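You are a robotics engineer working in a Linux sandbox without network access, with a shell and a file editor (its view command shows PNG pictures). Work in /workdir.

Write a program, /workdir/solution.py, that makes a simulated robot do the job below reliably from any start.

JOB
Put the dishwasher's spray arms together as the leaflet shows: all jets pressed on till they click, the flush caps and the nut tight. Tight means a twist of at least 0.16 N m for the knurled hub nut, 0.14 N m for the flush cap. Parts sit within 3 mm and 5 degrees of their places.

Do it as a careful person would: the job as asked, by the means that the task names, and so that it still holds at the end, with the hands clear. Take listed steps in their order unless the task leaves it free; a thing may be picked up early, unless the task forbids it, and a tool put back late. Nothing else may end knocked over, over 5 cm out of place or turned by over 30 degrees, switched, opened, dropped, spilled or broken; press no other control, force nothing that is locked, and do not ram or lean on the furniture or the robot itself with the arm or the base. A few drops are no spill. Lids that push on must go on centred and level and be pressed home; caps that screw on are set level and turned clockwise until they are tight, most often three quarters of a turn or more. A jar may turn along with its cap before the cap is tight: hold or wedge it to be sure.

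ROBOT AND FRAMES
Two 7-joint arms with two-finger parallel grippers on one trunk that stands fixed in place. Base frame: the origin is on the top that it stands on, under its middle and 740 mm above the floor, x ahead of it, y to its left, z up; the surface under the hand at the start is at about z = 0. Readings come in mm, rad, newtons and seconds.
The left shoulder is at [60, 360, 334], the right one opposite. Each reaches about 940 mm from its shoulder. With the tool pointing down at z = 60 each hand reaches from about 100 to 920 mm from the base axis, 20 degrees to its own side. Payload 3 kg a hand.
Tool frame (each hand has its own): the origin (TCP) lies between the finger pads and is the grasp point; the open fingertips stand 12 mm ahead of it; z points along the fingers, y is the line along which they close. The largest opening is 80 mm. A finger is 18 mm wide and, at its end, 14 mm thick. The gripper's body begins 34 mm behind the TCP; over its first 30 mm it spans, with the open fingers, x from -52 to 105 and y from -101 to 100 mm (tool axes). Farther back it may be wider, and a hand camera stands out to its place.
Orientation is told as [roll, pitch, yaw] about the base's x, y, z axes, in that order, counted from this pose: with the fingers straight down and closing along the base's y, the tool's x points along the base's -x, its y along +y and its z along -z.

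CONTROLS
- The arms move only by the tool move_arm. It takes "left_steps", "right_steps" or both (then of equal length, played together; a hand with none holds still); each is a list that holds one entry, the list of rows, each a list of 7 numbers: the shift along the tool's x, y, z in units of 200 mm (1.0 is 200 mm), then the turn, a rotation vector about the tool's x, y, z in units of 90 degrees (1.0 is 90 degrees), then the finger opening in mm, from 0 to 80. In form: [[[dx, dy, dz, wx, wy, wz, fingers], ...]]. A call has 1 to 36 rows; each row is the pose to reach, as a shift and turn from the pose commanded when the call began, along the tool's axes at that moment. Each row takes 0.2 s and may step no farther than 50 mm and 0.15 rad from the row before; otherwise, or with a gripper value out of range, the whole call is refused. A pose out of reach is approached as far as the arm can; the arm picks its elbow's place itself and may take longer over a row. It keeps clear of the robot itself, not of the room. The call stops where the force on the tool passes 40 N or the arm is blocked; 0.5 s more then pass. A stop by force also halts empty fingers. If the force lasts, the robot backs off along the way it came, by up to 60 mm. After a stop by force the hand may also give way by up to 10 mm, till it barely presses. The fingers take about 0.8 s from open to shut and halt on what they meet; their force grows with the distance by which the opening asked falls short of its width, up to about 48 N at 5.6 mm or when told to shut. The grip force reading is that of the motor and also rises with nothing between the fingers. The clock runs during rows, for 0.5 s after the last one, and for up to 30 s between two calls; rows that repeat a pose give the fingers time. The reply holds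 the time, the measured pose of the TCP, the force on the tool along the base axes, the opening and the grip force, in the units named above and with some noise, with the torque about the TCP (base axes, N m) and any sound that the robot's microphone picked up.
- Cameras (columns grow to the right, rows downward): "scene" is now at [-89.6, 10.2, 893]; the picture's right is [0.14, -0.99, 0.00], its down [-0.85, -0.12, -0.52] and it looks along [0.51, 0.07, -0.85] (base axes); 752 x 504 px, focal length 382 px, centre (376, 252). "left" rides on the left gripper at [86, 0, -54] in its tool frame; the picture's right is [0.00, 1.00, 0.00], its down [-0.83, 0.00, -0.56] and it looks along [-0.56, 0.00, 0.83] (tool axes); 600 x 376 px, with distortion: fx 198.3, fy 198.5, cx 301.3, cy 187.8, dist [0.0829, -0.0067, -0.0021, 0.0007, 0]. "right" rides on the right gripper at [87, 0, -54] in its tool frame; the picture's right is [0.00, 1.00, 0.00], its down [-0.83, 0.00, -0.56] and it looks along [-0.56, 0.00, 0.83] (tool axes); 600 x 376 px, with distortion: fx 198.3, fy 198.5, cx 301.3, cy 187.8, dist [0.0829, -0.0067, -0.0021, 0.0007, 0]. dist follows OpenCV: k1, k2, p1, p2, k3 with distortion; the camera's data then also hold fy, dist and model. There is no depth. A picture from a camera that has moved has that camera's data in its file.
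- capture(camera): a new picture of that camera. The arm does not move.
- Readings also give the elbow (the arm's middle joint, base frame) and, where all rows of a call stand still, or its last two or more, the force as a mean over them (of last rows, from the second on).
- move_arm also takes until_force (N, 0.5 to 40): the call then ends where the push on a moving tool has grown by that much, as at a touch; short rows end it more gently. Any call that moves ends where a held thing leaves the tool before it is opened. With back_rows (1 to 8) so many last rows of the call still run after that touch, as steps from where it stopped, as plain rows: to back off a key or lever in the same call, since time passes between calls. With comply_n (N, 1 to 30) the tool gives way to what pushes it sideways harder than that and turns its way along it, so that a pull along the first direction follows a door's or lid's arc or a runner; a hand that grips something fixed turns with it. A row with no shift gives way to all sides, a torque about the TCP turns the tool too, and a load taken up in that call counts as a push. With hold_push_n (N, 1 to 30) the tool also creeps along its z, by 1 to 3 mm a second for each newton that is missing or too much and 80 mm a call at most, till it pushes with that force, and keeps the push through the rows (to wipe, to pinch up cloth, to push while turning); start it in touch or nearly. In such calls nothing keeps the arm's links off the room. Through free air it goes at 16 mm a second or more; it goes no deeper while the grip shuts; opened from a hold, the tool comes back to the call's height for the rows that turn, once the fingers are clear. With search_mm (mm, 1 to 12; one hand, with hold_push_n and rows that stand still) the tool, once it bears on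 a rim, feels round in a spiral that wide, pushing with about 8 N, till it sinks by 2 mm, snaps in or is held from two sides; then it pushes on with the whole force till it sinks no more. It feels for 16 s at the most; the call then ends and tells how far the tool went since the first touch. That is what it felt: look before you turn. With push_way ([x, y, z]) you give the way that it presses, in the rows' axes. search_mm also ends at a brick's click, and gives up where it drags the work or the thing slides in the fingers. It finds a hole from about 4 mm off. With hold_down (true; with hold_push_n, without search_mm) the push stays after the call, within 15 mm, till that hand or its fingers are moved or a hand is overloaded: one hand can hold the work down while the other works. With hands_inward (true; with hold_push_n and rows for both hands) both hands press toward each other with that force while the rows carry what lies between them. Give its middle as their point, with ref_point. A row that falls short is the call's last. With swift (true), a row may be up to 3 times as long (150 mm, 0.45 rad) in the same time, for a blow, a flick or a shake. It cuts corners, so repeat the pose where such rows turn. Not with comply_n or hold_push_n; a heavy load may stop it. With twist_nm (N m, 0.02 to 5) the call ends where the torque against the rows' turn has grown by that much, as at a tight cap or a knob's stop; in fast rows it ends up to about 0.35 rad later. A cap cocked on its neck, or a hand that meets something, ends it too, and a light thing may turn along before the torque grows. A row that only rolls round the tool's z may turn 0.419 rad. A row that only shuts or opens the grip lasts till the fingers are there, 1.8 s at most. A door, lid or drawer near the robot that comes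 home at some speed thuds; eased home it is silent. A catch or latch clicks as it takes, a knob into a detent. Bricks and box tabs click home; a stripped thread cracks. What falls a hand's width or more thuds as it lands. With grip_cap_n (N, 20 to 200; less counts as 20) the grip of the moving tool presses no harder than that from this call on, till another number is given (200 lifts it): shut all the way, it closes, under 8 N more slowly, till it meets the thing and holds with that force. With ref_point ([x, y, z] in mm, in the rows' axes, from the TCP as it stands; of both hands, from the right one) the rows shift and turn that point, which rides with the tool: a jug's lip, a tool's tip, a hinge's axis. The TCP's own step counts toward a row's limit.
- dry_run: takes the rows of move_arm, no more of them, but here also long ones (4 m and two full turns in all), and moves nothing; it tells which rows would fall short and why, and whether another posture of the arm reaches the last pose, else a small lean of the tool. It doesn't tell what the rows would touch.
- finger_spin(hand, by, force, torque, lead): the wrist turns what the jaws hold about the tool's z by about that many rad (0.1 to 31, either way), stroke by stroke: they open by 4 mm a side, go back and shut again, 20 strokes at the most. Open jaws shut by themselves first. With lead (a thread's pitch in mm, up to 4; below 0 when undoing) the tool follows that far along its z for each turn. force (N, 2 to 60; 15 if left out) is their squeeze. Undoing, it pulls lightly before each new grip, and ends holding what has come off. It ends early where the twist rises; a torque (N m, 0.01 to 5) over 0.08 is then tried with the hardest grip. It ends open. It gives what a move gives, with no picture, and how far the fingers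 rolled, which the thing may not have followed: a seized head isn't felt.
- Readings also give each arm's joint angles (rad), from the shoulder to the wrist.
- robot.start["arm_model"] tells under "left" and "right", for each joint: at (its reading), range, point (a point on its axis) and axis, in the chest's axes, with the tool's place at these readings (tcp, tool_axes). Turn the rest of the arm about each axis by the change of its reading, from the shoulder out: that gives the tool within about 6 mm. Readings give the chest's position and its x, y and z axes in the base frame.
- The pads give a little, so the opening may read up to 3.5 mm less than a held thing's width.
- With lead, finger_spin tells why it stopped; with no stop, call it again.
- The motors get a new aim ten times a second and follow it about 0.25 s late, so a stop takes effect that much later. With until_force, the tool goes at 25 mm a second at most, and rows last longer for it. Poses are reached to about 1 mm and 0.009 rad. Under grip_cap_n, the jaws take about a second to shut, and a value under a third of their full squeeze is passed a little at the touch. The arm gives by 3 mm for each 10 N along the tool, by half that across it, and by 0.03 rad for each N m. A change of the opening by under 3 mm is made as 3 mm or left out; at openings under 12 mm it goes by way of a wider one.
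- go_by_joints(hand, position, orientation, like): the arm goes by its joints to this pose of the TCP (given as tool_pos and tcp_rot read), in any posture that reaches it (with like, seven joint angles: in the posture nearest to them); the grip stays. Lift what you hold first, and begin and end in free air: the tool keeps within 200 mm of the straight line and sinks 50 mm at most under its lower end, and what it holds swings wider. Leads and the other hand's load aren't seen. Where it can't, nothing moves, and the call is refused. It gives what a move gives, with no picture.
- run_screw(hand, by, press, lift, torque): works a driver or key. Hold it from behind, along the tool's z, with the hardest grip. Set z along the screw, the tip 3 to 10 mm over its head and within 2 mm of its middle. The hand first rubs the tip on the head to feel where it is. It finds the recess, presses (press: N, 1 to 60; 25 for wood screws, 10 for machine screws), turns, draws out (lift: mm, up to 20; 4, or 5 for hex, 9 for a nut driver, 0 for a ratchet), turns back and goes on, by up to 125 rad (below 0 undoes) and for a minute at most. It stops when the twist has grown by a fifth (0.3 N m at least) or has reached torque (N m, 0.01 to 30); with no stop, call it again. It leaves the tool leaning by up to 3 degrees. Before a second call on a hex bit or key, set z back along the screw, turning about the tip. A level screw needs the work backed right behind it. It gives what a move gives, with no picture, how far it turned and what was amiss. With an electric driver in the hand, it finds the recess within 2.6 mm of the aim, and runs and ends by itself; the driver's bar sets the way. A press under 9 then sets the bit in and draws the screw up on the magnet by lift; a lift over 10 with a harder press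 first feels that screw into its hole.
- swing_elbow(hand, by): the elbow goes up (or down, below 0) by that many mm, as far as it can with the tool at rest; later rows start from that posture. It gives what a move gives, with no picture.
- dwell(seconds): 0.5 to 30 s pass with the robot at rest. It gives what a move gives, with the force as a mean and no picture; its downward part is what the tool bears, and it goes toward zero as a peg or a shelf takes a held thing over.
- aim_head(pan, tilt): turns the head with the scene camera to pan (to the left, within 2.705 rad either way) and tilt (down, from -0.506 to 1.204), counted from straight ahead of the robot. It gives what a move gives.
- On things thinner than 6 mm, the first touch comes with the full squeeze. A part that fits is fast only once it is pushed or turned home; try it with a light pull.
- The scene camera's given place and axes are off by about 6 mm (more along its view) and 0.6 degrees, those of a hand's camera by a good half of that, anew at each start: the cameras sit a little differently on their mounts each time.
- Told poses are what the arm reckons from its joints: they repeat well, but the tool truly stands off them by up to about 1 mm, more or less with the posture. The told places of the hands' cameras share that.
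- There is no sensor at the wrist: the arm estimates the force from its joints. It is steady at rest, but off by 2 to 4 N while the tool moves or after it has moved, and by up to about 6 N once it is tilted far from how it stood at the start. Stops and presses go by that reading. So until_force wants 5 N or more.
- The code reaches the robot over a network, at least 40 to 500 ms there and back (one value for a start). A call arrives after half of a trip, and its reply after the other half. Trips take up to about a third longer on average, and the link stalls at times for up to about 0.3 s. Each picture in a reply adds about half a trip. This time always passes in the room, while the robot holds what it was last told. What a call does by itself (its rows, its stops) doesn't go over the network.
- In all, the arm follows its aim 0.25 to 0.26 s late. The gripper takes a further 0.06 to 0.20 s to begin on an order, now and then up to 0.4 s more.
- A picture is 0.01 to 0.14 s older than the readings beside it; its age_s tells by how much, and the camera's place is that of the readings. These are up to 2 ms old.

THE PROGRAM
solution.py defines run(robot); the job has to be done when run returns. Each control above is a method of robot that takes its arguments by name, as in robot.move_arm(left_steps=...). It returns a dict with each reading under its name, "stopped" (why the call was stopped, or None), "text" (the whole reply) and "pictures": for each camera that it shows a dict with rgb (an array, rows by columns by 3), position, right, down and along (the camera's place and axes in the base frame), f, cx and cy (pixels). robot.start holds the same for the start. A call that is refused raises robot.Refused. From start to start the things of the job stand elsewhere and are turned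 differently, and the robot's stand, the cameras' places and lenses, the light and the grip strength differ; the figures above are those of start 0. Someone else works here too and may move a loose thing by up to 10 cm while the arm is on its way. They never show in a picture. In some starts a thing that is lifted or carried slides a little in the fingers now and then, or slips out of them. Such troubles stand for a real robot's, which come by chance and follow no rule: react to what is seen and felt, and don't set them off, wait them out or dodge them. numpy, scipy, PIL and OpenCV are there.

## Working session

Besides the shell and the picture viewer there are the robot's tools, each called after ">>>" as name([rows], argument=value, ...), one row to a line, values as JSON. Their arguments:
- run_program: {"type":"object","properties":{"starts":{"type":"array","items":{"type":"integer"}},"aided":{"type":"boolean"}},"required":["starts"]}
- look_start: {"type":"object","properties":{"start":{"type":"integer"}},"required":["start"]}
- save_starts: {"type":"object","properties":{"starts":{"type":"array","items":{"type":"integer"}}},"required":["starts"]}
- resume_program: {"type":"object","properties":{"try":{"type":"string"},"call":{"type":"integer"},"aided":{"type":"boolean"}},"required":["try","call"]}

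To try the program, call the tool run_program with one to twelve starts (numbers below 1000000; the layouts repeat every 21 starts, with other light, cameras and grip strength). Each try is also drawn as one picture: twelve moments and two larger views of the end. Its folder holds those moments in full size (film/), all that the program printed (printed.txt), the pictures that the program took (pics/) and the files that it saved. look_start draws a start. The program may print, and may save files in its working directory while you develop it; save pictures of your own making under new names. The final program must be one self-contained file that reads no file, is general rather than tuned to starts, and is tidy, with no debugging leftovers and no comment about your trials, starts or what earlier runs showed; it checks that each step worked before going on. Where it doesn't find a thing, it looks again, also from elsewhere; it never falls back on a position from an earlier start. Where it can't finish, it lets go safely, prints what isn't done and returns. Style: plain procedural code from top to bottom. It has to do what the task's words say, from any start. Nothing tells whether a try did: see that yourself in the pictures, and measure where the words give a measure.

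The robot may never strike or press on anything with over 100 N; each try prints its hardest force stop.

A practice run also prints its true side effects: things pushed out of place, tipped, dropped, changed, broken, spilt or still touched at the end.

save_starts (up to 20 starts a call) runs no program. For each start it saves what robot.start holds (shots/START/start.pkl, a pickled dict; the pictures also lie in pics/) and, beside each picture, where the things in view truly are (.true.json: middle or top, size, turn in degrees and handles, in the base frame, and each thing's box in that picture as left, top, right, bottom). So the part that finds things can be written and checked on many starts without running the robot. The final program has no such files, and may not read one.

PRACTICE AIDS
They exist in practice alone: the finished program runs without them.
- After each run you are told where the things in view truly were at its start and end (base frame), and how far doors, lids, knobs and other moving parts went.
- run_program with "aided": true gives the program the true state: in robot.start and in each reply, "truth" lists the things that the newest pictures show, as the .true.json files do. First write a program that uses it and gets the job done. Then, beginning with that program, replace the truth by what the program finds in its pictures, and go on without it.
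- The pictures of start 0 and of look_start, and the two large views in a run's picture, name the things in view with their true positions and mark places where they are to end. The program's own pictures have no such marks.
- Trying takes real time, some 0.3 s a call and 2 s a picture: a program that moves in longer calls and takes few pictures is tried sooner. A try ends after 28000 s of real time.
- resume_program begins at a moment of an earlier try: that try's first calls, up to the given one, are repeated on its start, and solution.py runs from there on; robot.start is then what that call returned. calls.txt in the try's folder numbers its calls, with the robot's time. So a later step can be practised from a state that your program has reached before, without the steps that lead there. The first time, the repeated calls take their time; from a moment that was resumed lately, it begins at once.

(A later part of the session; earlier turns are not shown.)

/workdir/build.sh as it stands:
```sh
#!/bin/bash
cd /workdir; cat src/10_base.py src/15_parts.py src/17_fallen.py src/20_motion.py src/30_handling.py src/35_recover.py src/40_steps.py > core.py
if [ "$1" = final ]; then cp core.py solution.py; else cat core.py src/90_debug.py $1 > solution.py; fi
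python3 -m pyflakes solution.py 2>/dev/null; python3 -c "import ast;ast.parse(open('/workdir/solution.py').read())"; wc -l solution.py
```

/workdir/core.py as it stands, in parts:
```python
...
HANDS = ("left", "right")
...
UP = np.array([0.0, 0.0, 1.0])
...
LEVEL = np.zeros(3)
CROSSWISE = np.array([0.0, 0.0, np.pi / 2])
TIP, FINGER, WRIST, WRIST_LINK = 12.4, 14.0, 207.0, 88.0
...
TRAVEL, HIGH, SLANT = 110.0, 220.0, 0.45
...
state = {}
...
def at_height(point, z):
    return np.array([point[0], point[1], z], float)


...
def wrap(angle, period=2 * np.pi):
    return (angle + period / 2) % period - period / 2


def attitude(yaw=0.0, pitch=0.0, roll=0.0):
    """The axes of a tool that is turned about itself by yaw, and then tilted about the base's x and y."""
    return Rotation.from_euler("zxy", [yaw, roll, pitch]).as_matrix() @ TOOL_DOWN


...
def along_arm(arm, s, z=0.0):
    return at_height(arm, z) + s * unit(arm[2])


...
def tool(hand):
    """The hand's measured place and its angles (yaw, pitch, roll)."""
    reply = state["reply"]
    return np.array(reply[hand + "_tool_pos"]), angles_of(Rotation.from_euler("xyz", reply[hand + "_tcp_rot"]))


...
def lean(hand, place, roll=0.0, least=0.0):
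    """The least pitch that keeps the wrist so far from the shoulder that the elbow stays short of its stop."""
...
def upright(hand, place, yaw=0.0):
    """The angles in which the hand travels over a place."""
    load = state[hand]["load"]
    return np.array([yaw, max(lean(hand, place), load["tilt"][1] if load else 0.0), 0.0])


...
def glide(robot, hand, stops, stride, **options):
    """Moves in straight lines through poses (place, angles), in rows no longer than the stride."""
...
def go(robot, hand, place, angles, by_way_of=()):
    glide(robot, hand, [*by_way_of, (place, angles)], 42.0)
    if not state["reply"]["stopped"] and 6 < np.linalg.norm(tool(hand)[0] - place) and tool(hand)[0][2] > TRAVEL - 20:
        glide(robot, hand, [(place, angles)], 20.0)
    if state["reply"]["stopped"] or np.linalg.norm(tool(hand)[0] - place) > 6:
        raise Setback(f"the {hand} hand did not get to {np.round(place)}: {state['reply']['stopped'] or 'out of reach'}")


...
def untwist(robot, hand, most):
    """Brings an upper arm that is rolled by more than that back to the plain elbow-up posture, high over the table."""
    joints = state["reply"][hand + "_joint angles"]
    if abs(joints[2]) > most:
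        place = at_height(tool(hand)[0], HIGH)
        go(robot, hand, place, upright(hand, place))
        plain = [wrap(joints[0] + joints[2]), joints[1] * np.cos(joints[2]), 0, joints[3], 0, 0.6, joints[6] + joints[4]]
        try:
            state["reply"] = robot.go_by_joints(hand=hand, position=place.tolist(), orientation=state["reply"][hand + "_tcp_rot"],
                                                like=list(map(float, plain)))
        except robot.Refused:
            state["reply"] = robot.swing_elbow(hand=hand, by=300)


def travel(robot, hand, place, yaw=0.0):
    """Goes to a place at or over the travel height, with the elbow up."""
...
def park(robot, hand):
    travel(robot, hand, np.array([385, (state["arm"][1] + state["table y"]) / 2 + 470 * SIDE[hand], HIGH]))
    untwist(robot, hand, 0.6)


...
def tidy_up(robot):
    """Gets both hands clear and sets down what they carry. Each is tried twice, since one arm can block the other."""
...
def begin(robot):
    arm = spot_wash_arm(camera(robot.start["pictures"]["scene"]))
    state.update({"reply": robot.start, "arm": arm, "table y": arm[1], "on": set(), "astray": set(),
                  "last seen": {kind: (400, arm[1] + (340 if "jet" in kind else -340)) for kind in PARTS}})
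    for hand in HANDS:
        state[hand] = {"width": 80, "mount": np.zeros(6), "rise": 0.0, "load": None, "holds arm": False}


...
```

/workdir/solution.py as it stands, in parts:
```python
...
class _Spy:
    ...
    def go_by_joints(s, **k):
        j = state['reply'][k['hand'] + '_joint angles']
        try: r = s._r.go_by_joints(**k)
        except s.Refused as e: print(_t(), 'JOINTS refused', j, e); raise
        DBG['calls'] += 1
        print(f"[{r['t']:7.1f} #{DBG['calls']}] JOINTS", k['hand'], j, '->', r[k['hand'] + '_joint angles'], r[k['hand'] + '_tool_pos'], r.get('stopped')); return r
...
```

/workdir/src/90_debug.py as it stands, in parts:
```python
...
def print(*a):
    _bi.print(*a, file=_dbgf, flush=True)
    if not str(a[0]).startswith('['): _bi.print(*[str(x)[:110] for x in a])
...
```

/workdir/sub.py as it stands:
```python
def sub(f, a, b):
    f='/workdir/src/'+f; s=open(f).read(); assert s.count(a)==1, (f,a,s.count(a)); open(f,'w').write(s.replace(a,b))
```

```bash
cd /workdir; cat > /tmp/js.py <<'E'
import sys, numpy as np
for d in sys.argv[1:]:
    print('==', d)
    rows=[l.strip().split('|') for l in open(d+'/joints.txt')]
    last=None
    for c,step,h,p,r,j in rows:
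        j=eval(j)
        if j[5]<0.3 or abs(j[4])>1.5 or abs(j[2])>1.4:
            line=(step,h,tuple(np.round(j,0)))
            if line!=last: print(c,step[-28:],h,p,np.round(eval(r),2),np.round(j,2))
            last=line
E
python3 /tmp/js.py runs/039_* | cut -c1-170; grep -n "EVENT" runs/039_start109/dbg.txt | grep -v heard | cut -c1-330
```

```text
== runs/039_start108
12 calibrate the right camera right [473.1, -15.8, 106.0] [ 0.43 -0.    0.  ] [ 0.23  0.36  0.47  2.37  0.79  0.25 -0.1 ]
16 calibrate the right camera right [443.0, 20.9, 105.8] [-0.   -0.35  0.  ] [ 1.24  0.36 -0.45  2.38 -0.51  0.22  1.32]
33 calibrate the left camera left [453.2, 241.6, 106.3] [-0.   -0.35 -0.  ] [ 0.51  0.14 -0.42  2.66 -1.56 -0.03  1.67]
41 s on the blue jet at -154 mm left [390.4, 504.6, 95.3] [-0.  0.  0.] [-0.23  0.02 -0.18  2.84  0.03  0.28 -0.44]
43 s on the blue jet at -154 mm left [391.6, 504.9, 41.0] [-0.  0.  0.] [-0.3   0.24 -0.07  2.8   0.18  0.1  -0.55]
69 s on the blue jet at -112 mm left [333.7, 500.6, 94.9] [-0.    0.04 -0.  ] [-0.27 -0.1  -0.23  2.98 -0.13  0.29 -0.38]
71 s on the blue jet at -112 mm left [334.3, 501.0, 41.6] [0.01 0.   0.  ] [-0.37  0.17 -0.05  2.96  0.16  0.01 -0.58]
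103 ss on the blue jet at -70 mm left [344.7, 433.8, 41.3] [-0.    0.02 -0.  ] [-0.23  0.15 -0.02  3.   -0.    0.02 -0.25]
137 ess on the blue jet at 70 mm left [449.1, 507.2, 41.7] [-0.  0.  0.] [-0.21  0.31 -0.12  2.64  0.2   0.2  -0.51]
138 ess on the blue jet at 70 mm left [449.5, 507.9, 41.7] [0. 0. 0.] [-0.19  0.31 -0.13  2.64  0.18  0.19 -0.49]
139 ess on the blue jet at 70 mm left [449.1, 507.5, 41.3] [-0.   -0.   -0.01] [-0.21  0.31 -0.11  2.64  0.19  0.2  -0.52]
146 ess on the blue jet at 70 mm left [488.6, 203.4, 46.8] [ 0.  0. -0.] [ 0.3   0.35  0.04  2.52 -0.06  0.27  0.39]
173 ss on the blue jet at 112 mm left [540.3, 407.2, 40.7] [-0. -0. -0.] [-0.01  0.42 -0.07  2.43  0.11  0.3  -0.18]
185 ss on the blue jet at 112 mm left [488.7, 244.2, 50.9] [-0.  0. -0.] [0.26 0.32 0.   2.56 0.01 0.26 0.25]
215 ss on the blue jet at 154 mm left [562.8, 286.2, 16.9] [0. 0. 0.] [ 0.18  0.52 -0.02  2.32  0.04  0.3   0.12]
220 ss on the blue jet at 154 mm left [487.7, 289.1, 46.9] [0. 0. 0.] [ 0.2   0.32 -0.02  2.59  0.03  0.23  0.15]
246 put on the right flush cap right [524.1, -268.4, 38.2] [-0.  0.  0.] [ 0.45  0.42 -0.2   2.45  0.27  0.29  0.  ]
266 tighten the right flush cap left [487.6, 342.0, 52.1] [-0.    0.   -1.58] [-0.05  0.29  0.07  2.61 -0.09  0.24 -1.48]
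343 put on the left flush cap right [352.0, -6.8, 25.2] [-0. -0. -0.] [ 0.89  0.42 -0.01  2.5  -0.    0.22  0.89]
354 put on the left flush cap left [353.4, -6.8, 34.6] [ 0.    0.   -0.01] [ 0.6   0.43  0.24  2.45 -0.36  0.28  1.15]
365 put on the left flush cap left [488.9, 340.2, 46.7] [ 0. -0.  0.] [-0.01  0.31  0.04  2.61 -0.06  0.22  0.09]
383 tighten the left flush cap right [478.8, -74.6, 15.5] [-0.    0.    1.54] [ 0.51  0.52  0.07  2.33 -0.14  0.29 -0.84]
384 tighten the left flush cap right [478.1, -75.4, 15.2] [0.   0.   1.54] [ 0.5   0.52  0.08  2.33 -0.14  0.3  -0.84]
392 tighten the left flush cap left [489.1, 340.2, 37.7] [-0.  0.  0.] [-0.    0.34  0.04  2.6  -0.05  0.2   0.08]
423 tighten the left flush cap left [488.8, 340.4, 37.5] [ 0.    0.   -2.08] [-0.46  0.38  0.39  2.57 -0.61  0.26 -1.58]
425 tighten the left flush cap left [488.8, 340.6, 37.5] [ 0.   -0.    0.51] [ 0.14  0.34 -0.07  2.6   0.09  0.2   0.49]
451 put on the hub seal right [351.4, -256.9, 95.0] [0.   0.01 0.  ] [ 0.58 -0.1  -0.27  3.   -0.08  0.26  0.39]
453 put on the hub seal right [352.4, -257.6, 36.7] [ 0.  0. -0.] [0.46 0.2  0.   2.93 0.46 0.01 0.  ]
454 put on the hub seal right [351.9, -257.2, 36.4] [-0.  0. -0.] [ 0.5   0.2  -0.04  2.94  0.45  0.01  0.02]
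455 put on the hub seal right [351.8, -257.6, 36.3] [ 0.   -0.01 -0.  ] [ 0.44  0.2   0.03  2.94  0.47 -0.01 -0.01]
478 put on the rinse arm right [468.0, -186.8, 40.3] [ 0.   -0.   -0.06] [ 0.66  0.36 -0.2   2.55  0.29  0.24  0.25]
538 put on the washer right [406.5, -259.3, 94.6] [0. 0. 0.] [ 1.17  0.03 -0.87  2.84  0.09  0.28  0.22]
540 put on the washer right [406.5, -259.7, 36.0] [0. 0. 0.] [ 0.9   0.31 -0.42  2.74  0.83  0.17 -0.34]
570 put on the hub nut right [462.9, -263.3, 38.8] [ 0. -0.  0.] [ 0.95  0.4  -0.55  2.59  0.81  0.28 -0.36]
572 put on the hub nut right [463.2, -263.0, 20.8] [ 0. -0.  0.] [ 0.88  0.46 -0.46  2.56  0.89  0.26 -0.42]
594 tighten the hub nut left [493.7, 340.6, 52.2] [-0.    0.   -1.59] [-0.15  0.3   0.16  2.59 -0.19  0.26 -1.41]
731 s on the white jet at -72 mm left [416.6, 135.4, 75.3] [-0. -0. -0.] [ 0.56  0.2  -0.    2.65  0.    0.28  0.56]
776 ss on the white jet at 72 mm right [359.5, 144.2, 96.7] [ 0.45 -0.19  0.  ] [ 0.86  0.49  0.32  2.25  1.   -0.13  0.04]
777 ss on the white jet at 72 mm right [360.3, 144.8, 73.1] [ 0.45 -0.2   0.  ] [ 0.74  0.58  0.44  2.23  0.97 -0.22  0.  ]
817 ess on the red jet at 124 mm left [511.0, 513.7, 20.9] [ 0.  0. -0.] [-0.07  0.48 -0.2   2.42  0.34  0.27 -0.58]
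825 ess on the red jet at 124 mm right [360.0, 143.4, 97.0] [ 0.45 -0.19  0.  ] [ 0.87  0.49  0.31  2.24  1.06 -0.12 -0.02]
826 ess on the red jet at 124 mm right [360.4, 144.7, 72.9] [ 0.45 -0.21  0.  ] [ 0.74  0.59  0.45  2.21  1.04 -0.22 -0.06]
875 ss on the red jet at -124 mm left [365.8, 136.7, 78.0] [ 0. -0.  0.] [ 0.8   0.12 -0.15  2.78  0.07  0.24  0.58]
== runs/039_start109
16 calibrate the right camera right [374.1, -92.3, 105.3] [-0.   -0.35 -0.  ] [ 0.62  0.1  -0.02  2.69 -1.29  0.21  1.86]
52 calibrate the left camera left [392.3, 125.0, 105.3] [ 0.   -0.35 -0.  ] [ 0.53  0.09 -0.04  2.7  -1.38  0.16  1.83]
62 s on the blue jet at -154 mm left [439.3, 316.9, 42.1] [ 0.   -0.01  0.  ] [-0.02  0.26  0.09  2.75 -0.19  0.13  0.26]
91 s on the blue jet at -112 mm left [439.6, 409.9, 41.7] [-0.  0. -0.] [-0.19  0.26  0.04  2.74 -0.06  0.14 -0.09]
122 ss on the blue jet at -70 mm left [382.2, 410.9, 94.0] [-0. -0.  0.] [-0.16 -0.05  0.    2.96  0.02  0.23 -0.17]
158 ess on the blue jet at 70 mm left [323.9, 410.1, 41.6] [0.   0.16 0.  ] [-0.26  0.1   0.04  2.99 -0.19  0.21 -0.03]
200 ss on the blue jet at 112 mm left [513.9, 241.6, 37.7] [-0.  0.  0.] [ 0.18  0.4   0.06  2.47 -0.08  0.27  0.31]
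210 ss on the blue jet at 112 mm left [430.0, 129.1, 46.8] [0. 0. 0.] [ 0.39  0.32  0.13  2.58 -0.18  0.24  0.69]
241 ss on the blue jet at 154 mm left [436.0, 168.7, 46.4] [ 0. -0.  0.] [ 0.35  0.3   0.09  2.63 -0.14  0.21  0.58]
259 put on the right flush cap right [500.0, -358.3, 38.2] [0. 0. 0.] [-0.17  0.36  0.13  2.56 -0.19  0.23  0.14]
270 put on the right flush cap right [397.4, -189.1, 46.1] [ 0.    0.   -0.01] [ 0.15  0.25  0.23  2.75 -0.36  0.16  0.74]
285 tighten the right flush cap left [441.7, 223.8, 52.0] [-0.    0.   -1.68] [ 0.13  0.26  0.17  2.68 -0.2   0.21 -1.19]
294 tighten the right flush cap right [397.3, -188.3, 38.0] [ 0. -0.  0.] [ 0.09  0.29  0.25  2.73 -0.53  0.14  0.86]
305 tighten the right flush cap right [396.4, -188.8, 37.9] [ 0.   -0.   -0.51] [ 0.17  0.28  0.2   2.74 -0.43  0.13  1.29]
325 tighten the right flush cap right [396.6, -187.7, 37.4] [ 0.   -0.    0.18] [ 0.02  0.3   0.31  2.72 -0.6   0.15  0.74]
337 tighten the right flush cap right [396.4, -190.2, 37.9] [0.01 0.   2.34] [-0.43  0.39  0.68  2.67 -1.01  0.3  -1.13]
340 tighten the right flush cap right [396.9, -187.9, 38.0] [-0. -0. -0.] [ 0.08  0.29  0.26  2.73 -0.55  0.15  0.89]
342 tighten the right flush cap left [442.0, 223.3, 15.7] [-0.   0.  -1.7] [ 0.2   0.39  0.08  2.64 -0.28  0.12 -1.14]
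344 tighten the right flush cap right [396.6, -187.8, 51.8] [-0. -0.  0.] [-0.05  0.25  0.4   2.74 -0.54  0.19  0.86]
362 put on the left flush cap right [275.8, -120.2, 25.0] [0. 0. 0.] [ 0.28  0.31  0.3   2.8  -1.12  0.1   1.67]
385 put on the left flush cap left [440.6, 222.8, 46.9] [0. 0. 0.] [ 0.18  0.28  0.12  2.68 -0.18  0.19  0.48]
400 tighten the left flush cap right [391.0, -186.1, 95.6] [ 0.   -0.    1.45] [ 0.11  0.04  0.36  2.8  -0.04  0.3  -0.94]
413 tighten the left flush cap left [440.0, 222.5, 38.5] [ 0.    0.   -0.01] [ 0.19  0.3   0.12  2.67 -0.2   0.17  0.49]
416 tighten the left flush cap left [440.1, 223.8, 38.3] [-0.   0.   0.5] [ 0.3   0.3   0.04  2.68 -0.04  0.16  0.88]
418 tighten the left flush cap left [439.3, 224.0, 37.3] [-0.   0.  -1.9] [-0.24  0.36  0.43  2.64 -0.7   0.23 -1.04]
420 tighten the left flush cap left [440.1, 224.2, 37.2] [0.   0.   0.52] [ 0.32  0.3   0.01  2.68 -0.02  0.16  0.88]
429 tighten the left flush cap left [439.6, 223.4, 38.4] [0. 0. 0.] [ 0.22  0.3   0.09  2.68 -0.18  0.17  0.48]
440 tighten the left flush cap left [439.7, 223.7, 38.8] [0.  0.  0.5] [ 0.33  0.3   0.01  2.68 -0.01  0.16  0.85]
446 tighten the left flush cap left [439.3, 223.4, 36.8] [ 0.   0.  -2.9] [-0.42  0.41  0.59  2.61 -0.89  0.29 -1.91]
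448 tighten the left flush cap left [439.7, 223.8, 36.4] [ 0.  -0.   0.5] [ 0.35  0.31 -0.    2.68 -0.    0.16  0.85]
454 tighten the left flush cap left [439.4, 223.5, 37.7] [ 0.   -0.   -1.91] [-0.25  0.36  0.44  2.64 -0.71  0.23 -1.04]
456 tighten the left flush cap left [440.1, 223.1, 38.1] [-0.   0.   0.5] [ 0.3   0.3   0.03  2.68 -0.03  0.16  0.87]
467 tighten the left flush cap left [439.5, 223.4, 38.9] [-0.  0. -0.] [ 0.19  0.3   0.11  2.68 -0.18  0.17  0.47]
469 tighten the left flush cap right [391.1, -186.8, 14.4] [-0.    0.    1.45] [ 0.33  0.36  0.06  2.73 -0.4   0.06 -0.66]
471 tighten the left flush cap left [439.5, 223.9, 52.5] [-0.  0.  0.] [ 0.17  0.26  0.14  2.69 -0.17  0.2   0.47]
481 put on the hub seal right [328.1, -360.0, 36.5] [ 0.    0.16 -0.  ] [ 0.07  0.13 -0.05  2.99  0.06  0.19 -0.03]
517 put on the rinse arm right [439.9, -282.1, 39.8] [-0.  0.  0.] [ 0.22  0.27 -0.01  2.73  0.02  0.15  0.19]
540 put on the washer right [382.2, -361.1, 94.8] [ 0.01 -0.    0.  ] [ 0.15 -0.06 -0.16  2.96 -0.01  0.24 -0.  ]
567 put on the hub nut right [439.9, -359.8, 39.3] [0. 0. 0.] [ 0.13  0.27 -0.08  2.75  0.18  0.13 -0.13]
591 tighten the hub nut left [439.7, 223.0, 51.9] [ 0.   0.  -1.7] [ 0.05  0.26  0.23  2.68 -0.3   0.21 -1.13]
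712 s on the white jet at -72 mm left [490.4, 312.7, 41.5] [0. 0. 0.] [ 0.16  0.34 -0.04  2.59  0.05  0.22  0.08]
737 s on the white jet at -72 mm left [343.2, 25.7, 68.7] [ 0.   -0.   -0.01] [ 0.66  0.26  0.17  2.59 -0.17  0.3   0.99]
764 ss on the white jet at 72 mm left [554.6, 410.9, 20.7] [ 0.  0. -0.] [-0.04  0.5  -0.04  2.36  0.07  0.29 -0.16]
772 ss on the white jet at 72 mm right [289.6, 41.5, 99.4] [ 0.45 -0.07 -0.  ] [ 2.    0.34 -0.81  2.52  1.82  0.32 -0.5 ]
773 ss on the white jet at 72 mm right [288.5, 40.5, 72.6] [ 0.46 -0.07 -0.  ] [ 1.97  0.44 -0.78  2.49  1.95  0.39 -0.6 ]
804 ess on the red jet at 124 mm left [496.2, 411.6, 41.6] [0. 0. 0.] [ 0.02  0.35 -0.11  2.57  0.14  0.23 -0.22]
817 ess on the red jet at 124 mm right [289.3, 41.0, 97.8] [ 0.45 -0.07  0.  ] [ 0.7   0.29  0.49  2.45  1.9  -0.01 -0.78]
845 ss on the red jet at -124 mm left [532.2, 352.2, 41.7] [-0. -0.  0.] [ 0.12  0.4  -0.08  2.46  0.11  0.28 -0.07]
857 ss on the red jet at -124 mm left [291.4, 32.4, 75.5] [-0.  0.  0.] [ 0.74  0.17  0.18  2.71 -0.11  0.26  1.03]
== runs/039_start113
16 calibrate the right camera right [397.9, -151.5, 105.3] [ 0.   -0.35 -0.  ] [ 0.46  0.08 -0.06  2.72 -1.46  0.13  1.85]
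27 calibrate the left camera left [439.1, 109.8, 106.4] [-0.43 -0.    0.  ] [-0.24  0.24  0.81  2.6   0.92  0.24 -0.34]
35 calibrate the left camera left [409.4, 74.2, 106.2] [ 0.   -0.35 -0.01] [ 0.62  0.17 -0.02  2.6  -1.16  0.21  1.72]
43 s on the blue jet at -154 mm left [379.6, 291.3, 95.4] [-0.  0.  0.] [ 0.03 -0.06  0.19  2.95  0.06  0.25  0.17]
76 s on the blue jet at -112 mm left [374.8, 388.4, 93.8] [-0.  0. -0.] [-0.16 -0.07  0.08  2.98  0.04  0.24 -0.12]
107 ss on the blue jet at -70 mm left [433.5, 391.8, 94.3] [-0.  0.  0.] [-0.22  0.05  0.13  2.8  -0.02  0.29 -0.07]
142 ess on the blue jet at 70 mm left [317.5, 382.9, 41.8] [-0.    0.23 -0.  ] [-0.2   0.09  0.09  2.98 -0.1   0.3  -0.01]
188 ss on the blue jet at 112 mm left [540.0, 225.8, 16.9] [-0.  0.  0.] [ 0.16  0.51  0.09  2.35 -0.15  0.28  0.38]
218 ss on the blue jet at 154 mm left [525.3, 182.6, 16.6] [ 0. -0. -0.] [ 0.26  0.51  0.08  2.35 -0.17  0.28  0.48]
223 ss on the blue jet at 154 mm left [447.0, 113.3, 47.1] [0. 0. 0.] [ 0.38  0.36  0.15  2.51 -0.19  0.29  0.7 ]
230 ss on the blue jet at 154 mm left [446.5, 113.4, 37.7] [0. 0. 0.] [ 0.37  0.39  0.16  2.5  -0.23  0.26  0.74]
232 ss on the blue jet at 154 mm left [445.0, 114.0, 36.9] [0. 0. 0.] [ 0.37  0.39  0.16  2.5  -0.23  0.26  0.74]
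243 put on the right flush cap right [510.5, -412.6, 39.4] [ 0. -0.  0.] [-0.27  0.38  0.12  2.52 -0.18  0.25  0.01]
254 put on the right flush cap right [427.6, -247.8, 46.9] [0. 0. 0.] [-0.03  0.26  0.24  2.73 -0.35  0.17  0.55]
271 tighten the right flush cap left [447.7, 166.8, 52.3] [ 0.    0.   -1.62] [ 0.1   0.32  0.3   2.59 -0.35  0.26 -0.9 ]
277 tighten the right flush cap right [427.0, -248.1, 38.6] [ 0. -0.  0.] [-0.01  0.29  0.21  2.73 -0.4   0.14  0.58]
282 tighten the right flush cap right [426.3, -248.7, 38.2] [-0.01  0.    2.89] [-0.62  0.42  0.7   2.66 -1.03  0.3  -1.85]
285 tighten the right flush cap right [427.2, -247.9, 37.8] [ 0.   0.  -0.5] [ 0.1   0.28  0.13  2.73 -0.25  0.14  0.98]
306 tighten the right flush cap right [426.9, -247.4, 37.5] [ 0.   -0.    0.19] [-0.05  0.3   0.24  2.72 -0.47  0.15  0.45]
316 tighten the right flush cap right [427.7, -247.7, 38.2] [ 0.    0.   -0.01] [-0.01  0.29  0.21  2.72 -0.38  0.15  0.58]
318 tighten the right flush cap left [447.8, 167.2, 15.2] [ 0.    0.   -1.62] [ 0.19  0.44  0.18  2.55 -0.45  0.18 -0.83]
320 tighten the right flush cap right [427.7, -248.2, 52.4] [0. 0. 0.] [-0.08  0.24  0.29  2.74 -0.36  0.19  0.55]
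345 put on the left flush cap left [315.2, 99.7, 94.8] [-0.  0.  0.] [ 0.37  0.03  0.42  2.83 -0.02  0.28  0.81]
347 put on the left flush cap left [316.8, 99.5, 34.4] [ 0. -0.  0.] [ 0.55  0.28  0.14  2.78 -0.42  0.1   1.11]
358 put on the left flush cap left [447.8, 167.7, 46.0] [-0.  0. -0.] [ 0.22  0.33  0.19  2.59 -0.25  0.24  0.64]
373 tighten the left flush cap right [425.4, -247.5, 51.8] [ 0.   -0.    1.51] [ 0.02  0.23  0.21  2.75 -0.26  0.17 -1.03]
387 tighten the left flush cap left [449.3, 166.2, 38.9] [0. 0. 0.] [ 0.24  0.35  0.17  2.57 -0.26  0.23  0.65]
432 tighten the left flush cap right [424.6, -247.5, 15.6] [0.   0.   1.52] [ 0.14  0.36  0.08  2.71 -0.37  0.08 -0.94]
434 tighten the left flush cap left [449.1, 166.1, 52.6] [-0. -0.  0.] [ 0.23  0.31  0.19  2.59 -0.22  0.25  0.62]
444 put on the hub seal right [337.9, -418.8, 35.9] [-0.    0.08 -0.  ] [-0.11  0.16 -0.1   2.99 -0.06  0.08 -0.14]
466 put on the rinse arm right [447.3, -338.5, 40.1] [-0.   -0.    0.04] [ 0.09  0.27 -0.03  2.73  0.02  0.14  0.  ]
491 put on the washer right [391.8, -416.1, 95.8] [-0. -0. -0.] [ 0.01 -0.04 -0.18  2.92 -0.04  0.26 -0.13]
523 put on the hub nut right [449.5, -414.3, 38.0] [ 0. -0. -0.] [ 0.02  0.29 -0.11  2.71  0.23  0.14 -0.31]
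549 tighten the hub nut left [444.0, 167.0, 51.1] [ 0.    0.   -1.61] [ 0.08  0.32  0.31  2.6  -0.4   0.26 -0.85]
647 tighten the hub nut left [444.9, 167.2, 15.2] [ 0.01  0.   -1.62] [ 0.17  0.44  0.2   2.55 -0.5   0.18 -0.78]
669 s on the white jet at -72 mm left [546.6, 400.4, 20.4] [-0.  0. -0.] [-0.01  0.48 -0.06  2.39  0.1   0.27 -0.16]
705 ss on the white jet at 72 mm left [531.9, 304.2, 41.7] [ 0.   -0.01  0.  ] [ 0.16  0.4  -0.04  2.46  0.05  0.28  0.08]
721 ss on the white jet at 72 mm right [308.6, -29.4, 98.9] [0.45 0.   0.  ] [ 2.78 -0.44 -1.85  2.79  0.79 -0.18  0.02]
722 ss on the white jet at 72 mm right [310.1, -27.5, 73.5] [ 0.46 -0.   -0.  ] [ 2.86 -0.68 -1.9   2.7   1.08 -0.36 -0.35]
750 ess on the red jet at 124 mm left [487.8, 398.2, 41.2] [-0. -0.  0.] [ 0.03  0.33 -0.09  2.6   0.15  0.21 -0.2 ]
764 ess on the red jet at 124 mm right [309.5, -27.5, 97.8] [ 0.45 -0.    0.  ] [ 0.44  0.17  0.58  2.63  1.66  0.15 -0.64]
== runs/039_start115
14 calibrate the right camera right [455.6, -21.2, 105.8] [ 0.43  0.   -0.01] [ 0.17  0.34  0.54  2.42  0.8   0.22 -0.09]
18 calibrate the right camera right [425.7, 15.1, 106.1] [ 0.01 -0.35 -0.  ] [ 1.14  0.31 -0.36  2.42 -0.68  0.22  1.46]
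35 calibrate the left camera left [398.0, 235.0, 106.3] [ 0.01 -0.35 -0.01] [ 0.22  0.04 -0.08  2.77 -1.77  0.05  1.9 ]
43 s on the blue jet at -154 mm left [368.7, 452.7, 95.2] [-0.  0.  0.] [-0.11 -0.07 -0.19  2.96 -0.03  0.25 -0.27]
74 s on the blue jet at -112 mm left [382.6, 511.0, 94.2] [-0.    0.01 -0.01] [-0.1   0.01 -0.33  2.86  0.02  0.28 -0.46]
76 s on the blue jet at -112 mm left [382.8, 509.4, 41.6] [-0. -0.  0.] [-0.22  0.23 -0.13  2.82  0.34  0.1  -0.68]
90 s on the blue jet at -112 mm left [376.8, 457.4, 95.4] [0. 0. 0.] [-0.09 -0.05 -0.22  2.93 -0.04  0.26 -0.26]
125 ss on the blue jet at -70 mm left [325.5, 509.1, 41.1] [0.   0.01 0.  ] [-0.34  0.17 -0.07  2.96  0.34  0.02 -0.75]
131 ss on the blue jet at -70 mm left [324.7, 509.6, 20.7] [0. 0. 0.] [-0.51  0.27  0.09  2.94  0.37 -0.08 -0.78]
160 ess on the blue jet at 70 mm left [440.7, 509.8, 41.7] [-0. -0.  0.] [-0.03  0.32 -0.26  2.65  0.41  0.2  -0.68]
171 ess on the blue jet at 70 mm left [444.4, 192.9, 46.9] [ 0. -0.  0.] [ 0.53  0.3  -0.1   2.64  0.12  0.21  0.33]
191 ss on the blue jet at 112 mm left [517.0, 408.7, 41.4] [ 0. -0.  0.] [ 0.21  0.39 -0.25  2.49  0.35  0.28 -0.37]
204 ss on the blue jet at 112 mm left [439.2, 233.1, 49.8] [0. 0. 0.] [ 0.51  0.26 -0.14  2.7   0.18  0.2   0.19]
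206 ss on the blue jet at 112 mm left [438.5, 232.5, 50.6] [-0.01 -0.01  0.  ] [ 0.5   0.26 -0.13  2.7   0.2   0.18  0.18]
229 ss on the blue jet at 154 mm left [323.0, 367.0, 37.6] [-0.    0.18  0.  ] [ 0.41  0.13 -0.35  2.99  0.28  0.22 -0.21]
247 ss on the blue jet at 154 mm left [323.3, 368.1, 100.5] [ 0.    0.12 -0.  ] [-1.14 -0.83  1.51  2.96  1.23  0.93 -0.83]
249 ss on the blue jet at 154 mm left [323.2, 366.9, 24.9] [-0.    0.12  0.01] [-1.52 -0.79  1.98  2.86  1.54  0.78 -1.  ]
252 ss on the blue jet at 154 mm left [322.6, 366.0, 100.0] [-0.    0.12  0.  ] [-1.12 -0.79  1.49  2.97  1.22  0.89 -0.81]
254 ss on the blue jet at 154 mm left [322.5, 366.8, 35.3] [-0.12  0.   -1.57] [-1.77 -0.4   2.12  2.91  1.24  0.4  -2.44]
259 ss on the blue jet at 154 mm left [322.5, 366.8, 16.5] [-0.12 -0.   -1.57] [-1.88 -0.49  2.26  2.86  1.41  0.43 -2.57]
261 ss on the blue jet at 154 mm left [323.3, 366.6, 110.3] [ 0.    0.24 -0.01] [-1.19 -0.83  1.48  2.9   1.06  1.05 -0.76]
266 ss on the blue jet at 154 mm left [436.1, 274.9, 46.6] [-0.12 -0.   -0.  ] [-0.09  0.26  0.31  2.74  0.29  0.13 -0.08]
287 put on the right flush cap right [536.1, -267.7, 20.3] [ 0.01  0.   -0.  ] [ 0.38  0.48 -0.15  2.4   0.28  0.27 -0.02]
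308 tighten the right flush cap left [429.1, 327.2, 94.4] [-0.   -0.   -1.48] [-0.01  0.04  0.1   2.81 -0.01  0.29 -1.38]
379 put on the left flush cap right [333.8, -18.0, 26.8] [0. 0. 0.] [ 0.92  0.39 -0.02  2.56  0.03  0.19  0.87]
390 put on the left flush cap left [331.7, -18.2, 35.0] [-0.  0.  0.] [ 0.6   0.43  0.28  2.47 -0.41  0.28  1.25]
397 put on the left flush cap left [428.0, 327.5, 45.9] [ 0.  0. -0.] [ 0.02  0.23  0.04  2.79 -0.09  0.13  0.15]
418 tighten the left flush cap right [465.7, -86.5, 15.4] [ 0.   -0.    1.66] [ 0.51  0.5   0.06  2.39 -0.09  0.26 -1.  ]
424 tighten the left flush cap left [427.6, 327.3, 38.4] [0. 0. 0.] [ 0.02  0.26  0.04  2.78 -0.11  0.1   0.17]
429 tighten the left flush cap left [428.6, 327.6, 38.0] [-0.   0.   0.5] [ 0.12  0.26 -0.02  2.78  0.07  0.1   0.54]
435 tighten the left flush cap left [428.5, 327.3, 37.7] [ 0.   0.  -2.9] [-0.64  0.34  0.52  2.71 -0.88  0.21 -2.17]
437 tighten the left flush cap left [429.1, 327.9, 37.4] [-0.   0.   0.5] [ 0.13  0.26 -0.02  2.78  0.08  0.1   0.52]
440 tighten the left flush cap left [427.9, 327.1, 36.8] [ 0.    0.   -2.91] [-0.62  0.33  0.51  2.72 -0.88  0.21 -2.18]
441 tighten the left flush cap left [427.9, 327.0, 36.8] [-0.01  0.   -2.91] [-0.6   0.33  0.5   2.71 -0.88  0.21 -2.17]
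442 tighten the left flush cap left [427.5, 327.0, 36.8] [0.   0.   0.51] [ 0.15  0.26 -0.04  2.78  0.09  0.11  0.54]
445 tighten the left flush cap left [428.0, 327.0, 37.9] [-0.    0.01 -2.91] [-0.61  0.33  0.5   2.72 -0.89  0.2  -2.16]
447 tighten the left flush cap left [427.8, 326.8, 37.8] [ 0.   -0.    0.51] [ 0.16  0.26 -0.05  2.78  0.09  0.1   0.54]
453 tighten the left flush cap left [427.9, 327.0, 37.1] [ 0.    0.01 -2.13] [-0.43  0.3   0.35  2.74 -0.74  0.16 -1.48]
455 tighten the left flush cap left [427.8, 327.0, 37.1] [ 0.   -0.01  0.51] [ 0.16  0.26 -0.04  2.78  0.08  0.09  0.54]
461 tighten the left flush cap left [428.3, 327.5, 38.8] [0.   0.   0.44] [ 0.13  0.26 -0.03  2.78  0.05  0.11  0.48]
466 tighten the left flush cap right [464.3, -85.2, 14.6] [0.   0.   1.65] [ 0.53  0.5   0.05  2.38 -0.1   0.26 -0.97]
468 tighten the left flush cap left [428.4, 326.9, 52.5] [-0.  0.  0.] [ 0.02  0.2   0.05  2.79 -0.04  0.15  0.12]
476 put on the hub seal right [362.9, -262.9, 94.8] [0. 0. 0.] [ 0.61 -0.08 -0.34  2.98 -0.1   0.24  0.37]
478 put on the hub seal right [363.1, -263.1, 36.4] [ 0.  0. -0.] [ 0.48  0.21 -0.05  2.91  0.48  0.03 -0.04]
480 put on the hub seal right [363.2, -262.9, 24.6] [ 0.  0. -0.] [ 0.4   0.27  0.04  2.89  0.51 -0.02 -0.06]
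500 put on the rinse arm right [477.2, -189.2, 40.3] [ 0.    0.   -0.03] [ 0.68  0.38 -0.23  2.52  0.34  0.26  0.17]
521 put on the washer right [417.4, -266.4, 93.9] [ 0.01  0.   -0.  ] [ 0.71  0.04 -0.44  2.82  0.09  0.29  0.19]
523 put on the washer right [417.5, -264.1, 36.8] [-0. -0.  0.] [ 0.62  0.28 -0.23  2.76  0.51  0.12 -0.11]
550 put on the hub nut right [474.6, -266.3, 38.2] [ 0. -0. -0.] [ 0.64  0.36 -0.31  2.59  0.5   0.23 -0.14]
553 put on the hub nut right [474.3, -267.0, 20.6] [-0.  0.  0.] [ 0.59  0.42 -0.26  2.57  0.53  0.2  -0.18]
579 tighten the hub nut left [429.2, 326.8, 94.9] [-0.    0.   -1.48] [ 0.01  0.04  0.08  2.81 -0.02  0.3  -1.38]
693 s on the white jet at -72 mm left [404.8, 403.8, 95.1] [0. 0. 0.] [ 0.09 -0.01 -0.22  2.88 -0.01  0.27 -0.12]
709 s on the white jet at -72 mm left [376.5, 112.7, 78.5] [ 0. -0. -0.] [ 0.48  0.16  0.16  2.71 -0.11  0.28  0.74]
753 ss on the white jet at 72 mm right [320.0, 114.5, 98.2] [ 0.45 -0.2   0.  ] [ 0.96  0.45  0.27  2.16  2.04 -0.13 -0.94]
761 ss on the white jet at 72 mm right [320.0, 114.9, 72.0] [ 0.45 -0.21  0.  ] [ 1.18  0.5   0.03  2.13  2.2  -0.03 -1.05]
764 ss on the white jet at 72 mm right [320.3, 115.1, 72.9] [ 0.45 -0.2   0.  ] [ 1.17  0.5   0.04  2.13  2.18 -0.04 -1.04]
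786 ess on the red jet at 124 mm left [499.1, 509.6, 41.6] [-0. -0. -0.] [ 0.01  0.4  -0.28  2.48  0.38  0.29 -0.61]
796 ess on the red jet at 124 mm right [319.4, 113.6, 96.2] [ 0.45 -0.21  0.  ] [ 1.02  0.45  0.21  2.15  2.09 -0.11 -0.98]
801 ess on the red jet at 124 mm right [320.4, 114.0, 71.8] [ 0.45 -0.2   0.  ] [ 1.15  0.5   0.06  2.13  2.17 -0.04 -1.03]
806 ess on the red jet at 124 mm right [320.7, 113.7, 72.0] [ 0.45 -0.2   0.  ] [ 1.14  0.5   0.07  2.13  2.16 -0.04 -1.02]
845 ss on the red jet at -124 mm left [324.7, 105.7, 75.3] [ 0. -0.  0.] [ 1.08  0.11 -0.28  2.82  0.13  0.22  0.67]
105:[  275.6 #217] EVENT {'text': ['the left tool went since the first touch: [1.3, -1.5, -4.1]']} [430.6, 127.8, 38.3] [1.2, 3.1, 6.2] 19.9
163:[  407.7 #325] EVENT {'stopped': 'stopped in row 9 (right hand): the torque grew by the amount asked; the commanded pose is now the measured one'} [396.6, -187.7, 37.4] [-2.0, 1.2, 0.3] 30.3
210:[  539.4 #418] EVENT {'stopped': 'stopped in row 7 (left hand): the torque grew by the amount asked; the commanded pose is now the measured one'} [439.3, 224.0, 37.3] [0.1, 1.0, 1.5] 30.9
220:[  580.2 #454] EVENT {'stopped': 'stopped in row 8 (left hand): the torque grew by the amount asked; the commanded pose is now the measured one'} [439.4, 223.5, 37.7] [-0.5, 1.7, 3.6] 30.6
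244:[  635.5 #498] EVENT {'stopped': 'stopped in row 1 (right hand): the force on the tool passed its limit at 40 N (the readings are from after the stop); the commanded pose is now the measured one'} [414.9, 18.2, 42.5] [-1.1, -0.2, 0.6] 42.0
248:[  642.2 #502] EVENT {'stopped': 'stopped in row 7 (right hand): the force on the tool passed its limit at 40 N (the readings are from after the stop); the commanded pose is now the measured one'} [415.2, 19.5, 44.4] [0.1, -0.6, 2.0] 22.0
251:[  643.0 #503] EVENT {'stopped': 'stopped in row 2 (right hand): the force on the tool passed its limit at 40 N (the readings are from after the stop); the commanded pose is now the measured one'} [414.7, 19.4, 44.7] [0.9, -0.2, -0.6] 22.0
308:[  751.3 #579] EVENT {'stopped': 'stopped in row 2 (right hand): it sank and bears again, or is held from two sides; the commanded pose is now the measured one', 'text': ['the right tool went since the first touch: [-0.6, -0.6, -6.0]']} [414.9, 17.5, 75.7] [0.1, 1.2, 0.8] 33.1
345:[  892.9 #678] EVENT {'stopped': 'stopped in row 3 (right hand): the torque grew by the amount asked; the commanded pose is now the measured one'} [415.6, 18.3, 70.6] [0.0, 0.0, 0.0] 33.1
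```

```bash
cd /workdir && sed -n 230,262p runs/039_start109/dbg.txt | cut -c1-260; grep -l "passed its limit" runs/03[2-9]*/dbg.txt runs/03[2-9]*/printed.txt 2>/dev/null; grep -h -B3 "passed its limit" runs/03[5-6]*/dbg.txt | cut -c1-250 | head -60
```

```text
[  603.8 #473] ===== put on the hub seal (cpu 27)
[  610.5 #480] closer hub seal [ 327.79 -359.37   12.  ] tri [ 328.16 -359.37   11.28] 0.11
[  613.8 #481] lower  right [ 327.79 -359.37   36.4 ] [0.   0.16 0.  ] -> 0.10 p=[ 328.1 -360.    36.5] F=[0.9, 0.1, 0.3] Tz=0.0 w=43.6 gf=0.1
[  617.0 #486] closer hub seal [ 327.79 -359.37   12.  ] tri [ 328.08 -359.27   12.25] 0.37
[  618.5 #487] lower  right [ 327.79 -359.37   24.4 ] [0.   0.16 0.  ] -> -0.40 p=[ 327.3 -359.4   24. ] F=[0.9, -0.6, 0.4] Tz=0.0 w=43.6 gf=0.1
[  619.9 #488] fingers  right 0 -> None p=[ 327.2 -359.4   24.1] F=[0.7, -0.6, 0.2] Tz=0.01 w=29.1 gf=17.4
[  619.9 #488] grasp  right hub seal [ 327.79 -359.37   12.  ] [ 327.79 -359.37   24.4 ] [0.   0.16 0.  ] -> True 
[  619.9 #488] take  right hub seal -> right 
[  624.0 #491] HELD hub seal true-assumed [-0.3 -0.5 -0.4] tilt 0
[  624.0 #491] locate_arm  right 0 -> ({..},{..}) arm=[415.3  18.5] 83.1
[  624.0 #491] check_load {..} right -> None 
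[  627.4 #492] lower  right [414.71  18.11  64.6 ] [0.   0.16 0.  ] -> -0.20 p=[414.5  17.7  64.4] F=[-2.0, 0.7, -2.3] Tz=0.05 w=33.9 gf=23.3
[  629.4 #495] HELD hub seal true-assumed [ 0.6 -0.7 -0.1] tilt 0
[  633.7 #497] lower  right [414.71  18.11  41.1 ] [0.   0.16 0.  ] -> 0.90 p=[414.8  18.6  42. ] F=[-0.6, 1.1, 0.3] Tz=0.13 w=34.1 gf=20.7
[  635.5 #498] EVENT {'stopped': 'stopped in row 1 (right hand): the force on the tool passed its limit at 40 N (the readings are from after the stop); the commanded pose is now the measured one'} [414.9, 18.2, 42.5] [-1.1, -0.2, 0.6] 42.0
[  635.5 #498] fingers  right 42.10 -> None p=[414.9  18.2  42.5] F=[-1.1, -0.2, 0.6] Tz=-0.1 w=42.0 gf=0.0
[  636.8 #500] locate_arm  right 0 -> ({..},{..}) arm=[415.3  18.5] 83.1
[  640.5 #501] lower  right [415.26  18.52  50.4 ] [0. 0. 0.] -> 0.30 p=[415.5  18.6  50.7] F=[-1.2, -0.2, 0.3] Tz=0.02 w=22.0 gf=0.1
[  642.2 #502] EVENT {'stopped': 'stopped in row 7 (right hand): the force on the tool passed its limit at 40 N (the readings are from after the stop); the commanded pose is now the measured one'} [415.2, 19.5, 44.4] [0.1, -0.6, 2.0] 22.0
[  642.2 #502] lower  right [415.26  18.52  40.4 ] [0. 0. 0.] -> 4.00 p=[415.2  19.5  44.4] F=[0.1, -0.6, 2.0] Tz=0.02 w=22.0 gf=0.0
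[  642.2 #502] feel_top  right [415.26  18.52  32.  ] 22 -> 0.00 p=[415.2  19.5  44.4] F=[0.1, -0.6, 2.0] Tz=0.02 w=22.0 gf=0.0
[  643.0 #503] EVENT {'stopped': 'stopped in row 2 (right hand): the force on the tool passed its limit at 40 N (the readings are from after the stop); the commanded pose is now the measured one'} [414.7, 19.4, 44.7] [0.9, -0.2, -0.6] 22.0
put on the hub seal: the right hand did not get to [415.  20. 110.]: stopped in row 2 (right hand): the force on the tool passed its limit at 40 N (the readings are from after the stop); the commanded pose is now the measured one
[  651.0 #507] locate_arm  right 0 -> ({..},{..}) arm=[416.1  18.7] 83.1
[  654.7 #508] lower  right [416.12  18.69  50.4 ] [0. 0. 0.] -> -0.40 p=[416.3  18.5  50. ] F=[-1.8, 0.7, 0.1] Tz=0.09 w=22.0 gf=0.1
[  656.8 #509] lower  right [416.12  18.69  40.4 ] [0. 0. 0.] -> 4.10 p=[416.6  18.   44.5] F=[-0.7, -0.8, -0.5] Tz=-0.14 w=22.0 gf=0.0
[  656.8 #509] feel_top  right [416.12  18.69  32.  ] 22 -> 0.10 p=[416.6  18.   44.5] F=[-0.7, -0.8, -0.5] Tz=-0.14 w=22.0 gf=0.0
[  658.8 #510] ===== put on the rinse arm (cpu 28)
[  665.2 #516] closer rinse arm [ 440.19 -282.74    4.  ] tri [ 440.2  -282.71    3.92] 0.25
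[  668.5 #517] lower  right [ 440.19 -282.74   40.4 ] [-0.  0.  0.] -> -0.60 p=[ 439.9 -282.1   39.8] F=[-0.6, 2.4, -0.6] Tz=0.01 w=48.0 gf=0.1
[  673.5 #522] lower  right [ 440.19 -282.74   24.9 ] [-0.  0.  0.] -> 0.40 p=[ 440.4 -282.4   25.3] F=[0.2, 0.9, 0.6] Tz=-0.12 w=48.0 gf=0.1
[  675.0 #523] fingers  right 0 -> None p=[ 440.3 -282.6   25.3] F=[-0.1, 0.7, -1.1] Tz=-0.01 w=39.6 gf=41.2
[  675.0 #523] grasp  right rinse arm [ 440.19 -282.74    4.  ] [ 440.19 -282.74   24.9 ] [-0.  0.  0.] -> True 
runs/036_start86/dbg.txt
runs/036_start94/dbg.txt
runs/039_start109/dbg.txt
runs/033_start64/printed.txt
runs/033_start68/printed.txt
runs/033_start70/printed.txt
runs/034_start74/printed.txt
runs/034_start75/printed.txt
runs/034_start79/printed.txt
runs/034_start80/printed.txt
runs/034_start82/printed.txt
runs/035_start75/printed.txt
runs/035_start76/printed.txt
[  585.0 #450] lower  right [433.62  15.76  65.5 ] [0.   0.12 0.  ] -> 0.30 p=[433.5  15.   65.8] F=[1.0, 0.6, 1.2] Tz=0.01 w=33.8 gf=23.1
[  585.9 #452] HELD hub seal true-assumed [0.5 0.5 0.4] tilt 0
[  588.8 #454] lower  right [433.62  15.76  42.  ] [0.   0.12 0.  ] -> 19.00 p=[433.3  16.1  61. ] F=[-0.1, 0.1, 1.6] Tz=-0.07 w=34.1 gf=21.7
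[  591.0 #455] EVENT {'stopped': 'stopped in row 2 (right hand): the force on the tool passed its limit at 40 N (the readings are from after the stop); the commanded pose is now the measured one', 'text': []} [433.6, 16.2, 41.3] [0.4, -0.2, 2.3] 34.1
--
[  838.2 #493] fingers  right 42.00 -> None p=[451.7 118.4  40.6] F=[1.9, -0.3, 0.6] Tz=-0.12 w=41.9 gf=0.1
[  839.8 #495] locate_arm  right 0 -> ({..},{..}) arm=[452.6 118.7] 94.5
[  844.4 #496] lower  right [452.62 118.73  50.4 ] [0. 0. 0.] -> 0.00 p=[452.8 118.7  50.4] F=[2.2, 1.8, -0.8] Tz=-0.15 w=22.0 gf=0.1
[  846.6 #497] EVENT {'stopped': 'stopped in row 7 (right hand): the force on the tool passed its limit at 40 N (the readings are from after the stop); the commanded pose is now the measured one'} [453.4, 118.6, 44.6] [3.1, 0.1, 0.0] 22.0
```

```bash
cd /workdir && python3 - <<'E'
from sub import sub
sub('20_motion.py', '''    """Brings an upper arm that is rolled by more than that back to the plain elbow-up posture, high over the table."""
    joints = state["reply"][hand + "_joint angles"]
    if abs(joints[2]) > most:
        place = at_height(tool(hand)[0], HIGH)
        go(robot, hand, place, upright(hand, place))
        plain = [wrap(joints[0] + joints[2]), joints[1] * np.cos(joints[2]), 0, joints[3], 0, 0.6, joints[6] + joints[4]]
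        try:
            state["reply"] = robot.go_by_joints(hand=hand, position=place.tolist(), orientation=state["reply"][hand + "_tcp_rot"],
                                                like=list(map(float, plain)))
''', '''    """Goes back to the plain elbow-up posture, high over the table, if the upper arm is rolled by more than that or the wrist is flipped."""
    joints = state["reply"][hand + "_joint angles"]
    if abs(joints[2]) > most or abs(joints[4]) > 1.9:
        place = at_height(tool(hand)[0], HIGH)
        angles = upright(hand, place)
        glide(robot, hand, [(place, angles)], 42.0)
        plain = [wrap(joints[0] + joints[2]), joints[1] * np.cos(joints[2]), 0, joints[3], 0, 0.6, joints[6] + joints[4]]
        try:
            state["reply"] = robot.go_by_joints(hand=hand, position=place.tolist(), orientation=[0.0, float(angles[1]), 0.0],
                                                like=list(map(float, plain)))
''')
E
cat > /tmp/exp1.py <<'E'

def run(robot):
    begin(robot)
    out = open('exp.txt', 'w')
    for h in HANDS: park(robot, h)
    state['left']['width'] = 17; state['right']['width'] = 0
    hub = state['arm']; rinse = hub - CROSSWISE
    out.write(f"hub {np.round(hub, 2)}\n")
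    for roll, least in ((0, 0), (0.15, 0), (0.3, 0), (0, -0.15), (0.15, -0.15), (0.3, 0.15), (0.15, 0.1), (0.45, None)):
        try:
            s, far = 72, -124
            travel(robot, 'left', along_arm(rinse, s, TRAVEL + 15))
            def sl(place):
                l = np.interp(place[1], (0, 100), (0, -0.2)) if least is None else least
                return place, np.array([0, lean('right', place, roll, l), roll])
            touch = along_arm(rinse, far - 2, 55.5)
            angles = sl(touch + 45 * UP)[1]
            backing = touch - attitude(*angles) @ [0, -FINGER * (roll > 0), TIP]
            away = backing + [0, -250, 50]
            travel(robot, 'right', away)
            msg = []
            def note(h, target):
                r = state['reply']
                why = [l[l.find('row'):][:70] for l in r['text'].split('\n') if 'out of reach' in l]
                msg.append(f"{np.linalg.norm(tool(h)[0] - target):.0f}{why or ''}{r['stopped'] or ''}")
            glide(robot, 'right', [sl(backing + [0, -170, 50]), (backing + 25 * UP, angles)], 42.0); note('right', backing + 25 * UP)
            glide(robot, 'right', [(backing, angles)], 8.0); note('right', backing)
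            j = state['reply']['right_joint angles']
            low = along_arm(rinse, s, 60)
            glide(robot, 'left', [(low, LEVEL)], 12.0); note('left', low)
            glide(robot, 'left', [(at_height(low, 125), LEVEL)], 30.0)
            glide(robot, 'right', [sl(backing + 35 * UP), sl(away + [0, 80, 0]), (away, upright('right', away))], 42.0); note('right', away)
            out.write(f"roll {roll} pitch {angles[1]:.2f} j {np.round(j, 1)} then {np.round(state['reply']['right_joint angles'], 1)} {' '.join(msg)}\n"); out.flush()
            park(robot, 'right')
        except Setback as e:
            out.write(f"roll {roll} {least} setback {e}\n"); out.flush()
            tidy_up(robot)
E
./build.sh final; cat core.py /tmp/exp1.py > solution.py
```

```text
1379 solution.py
```

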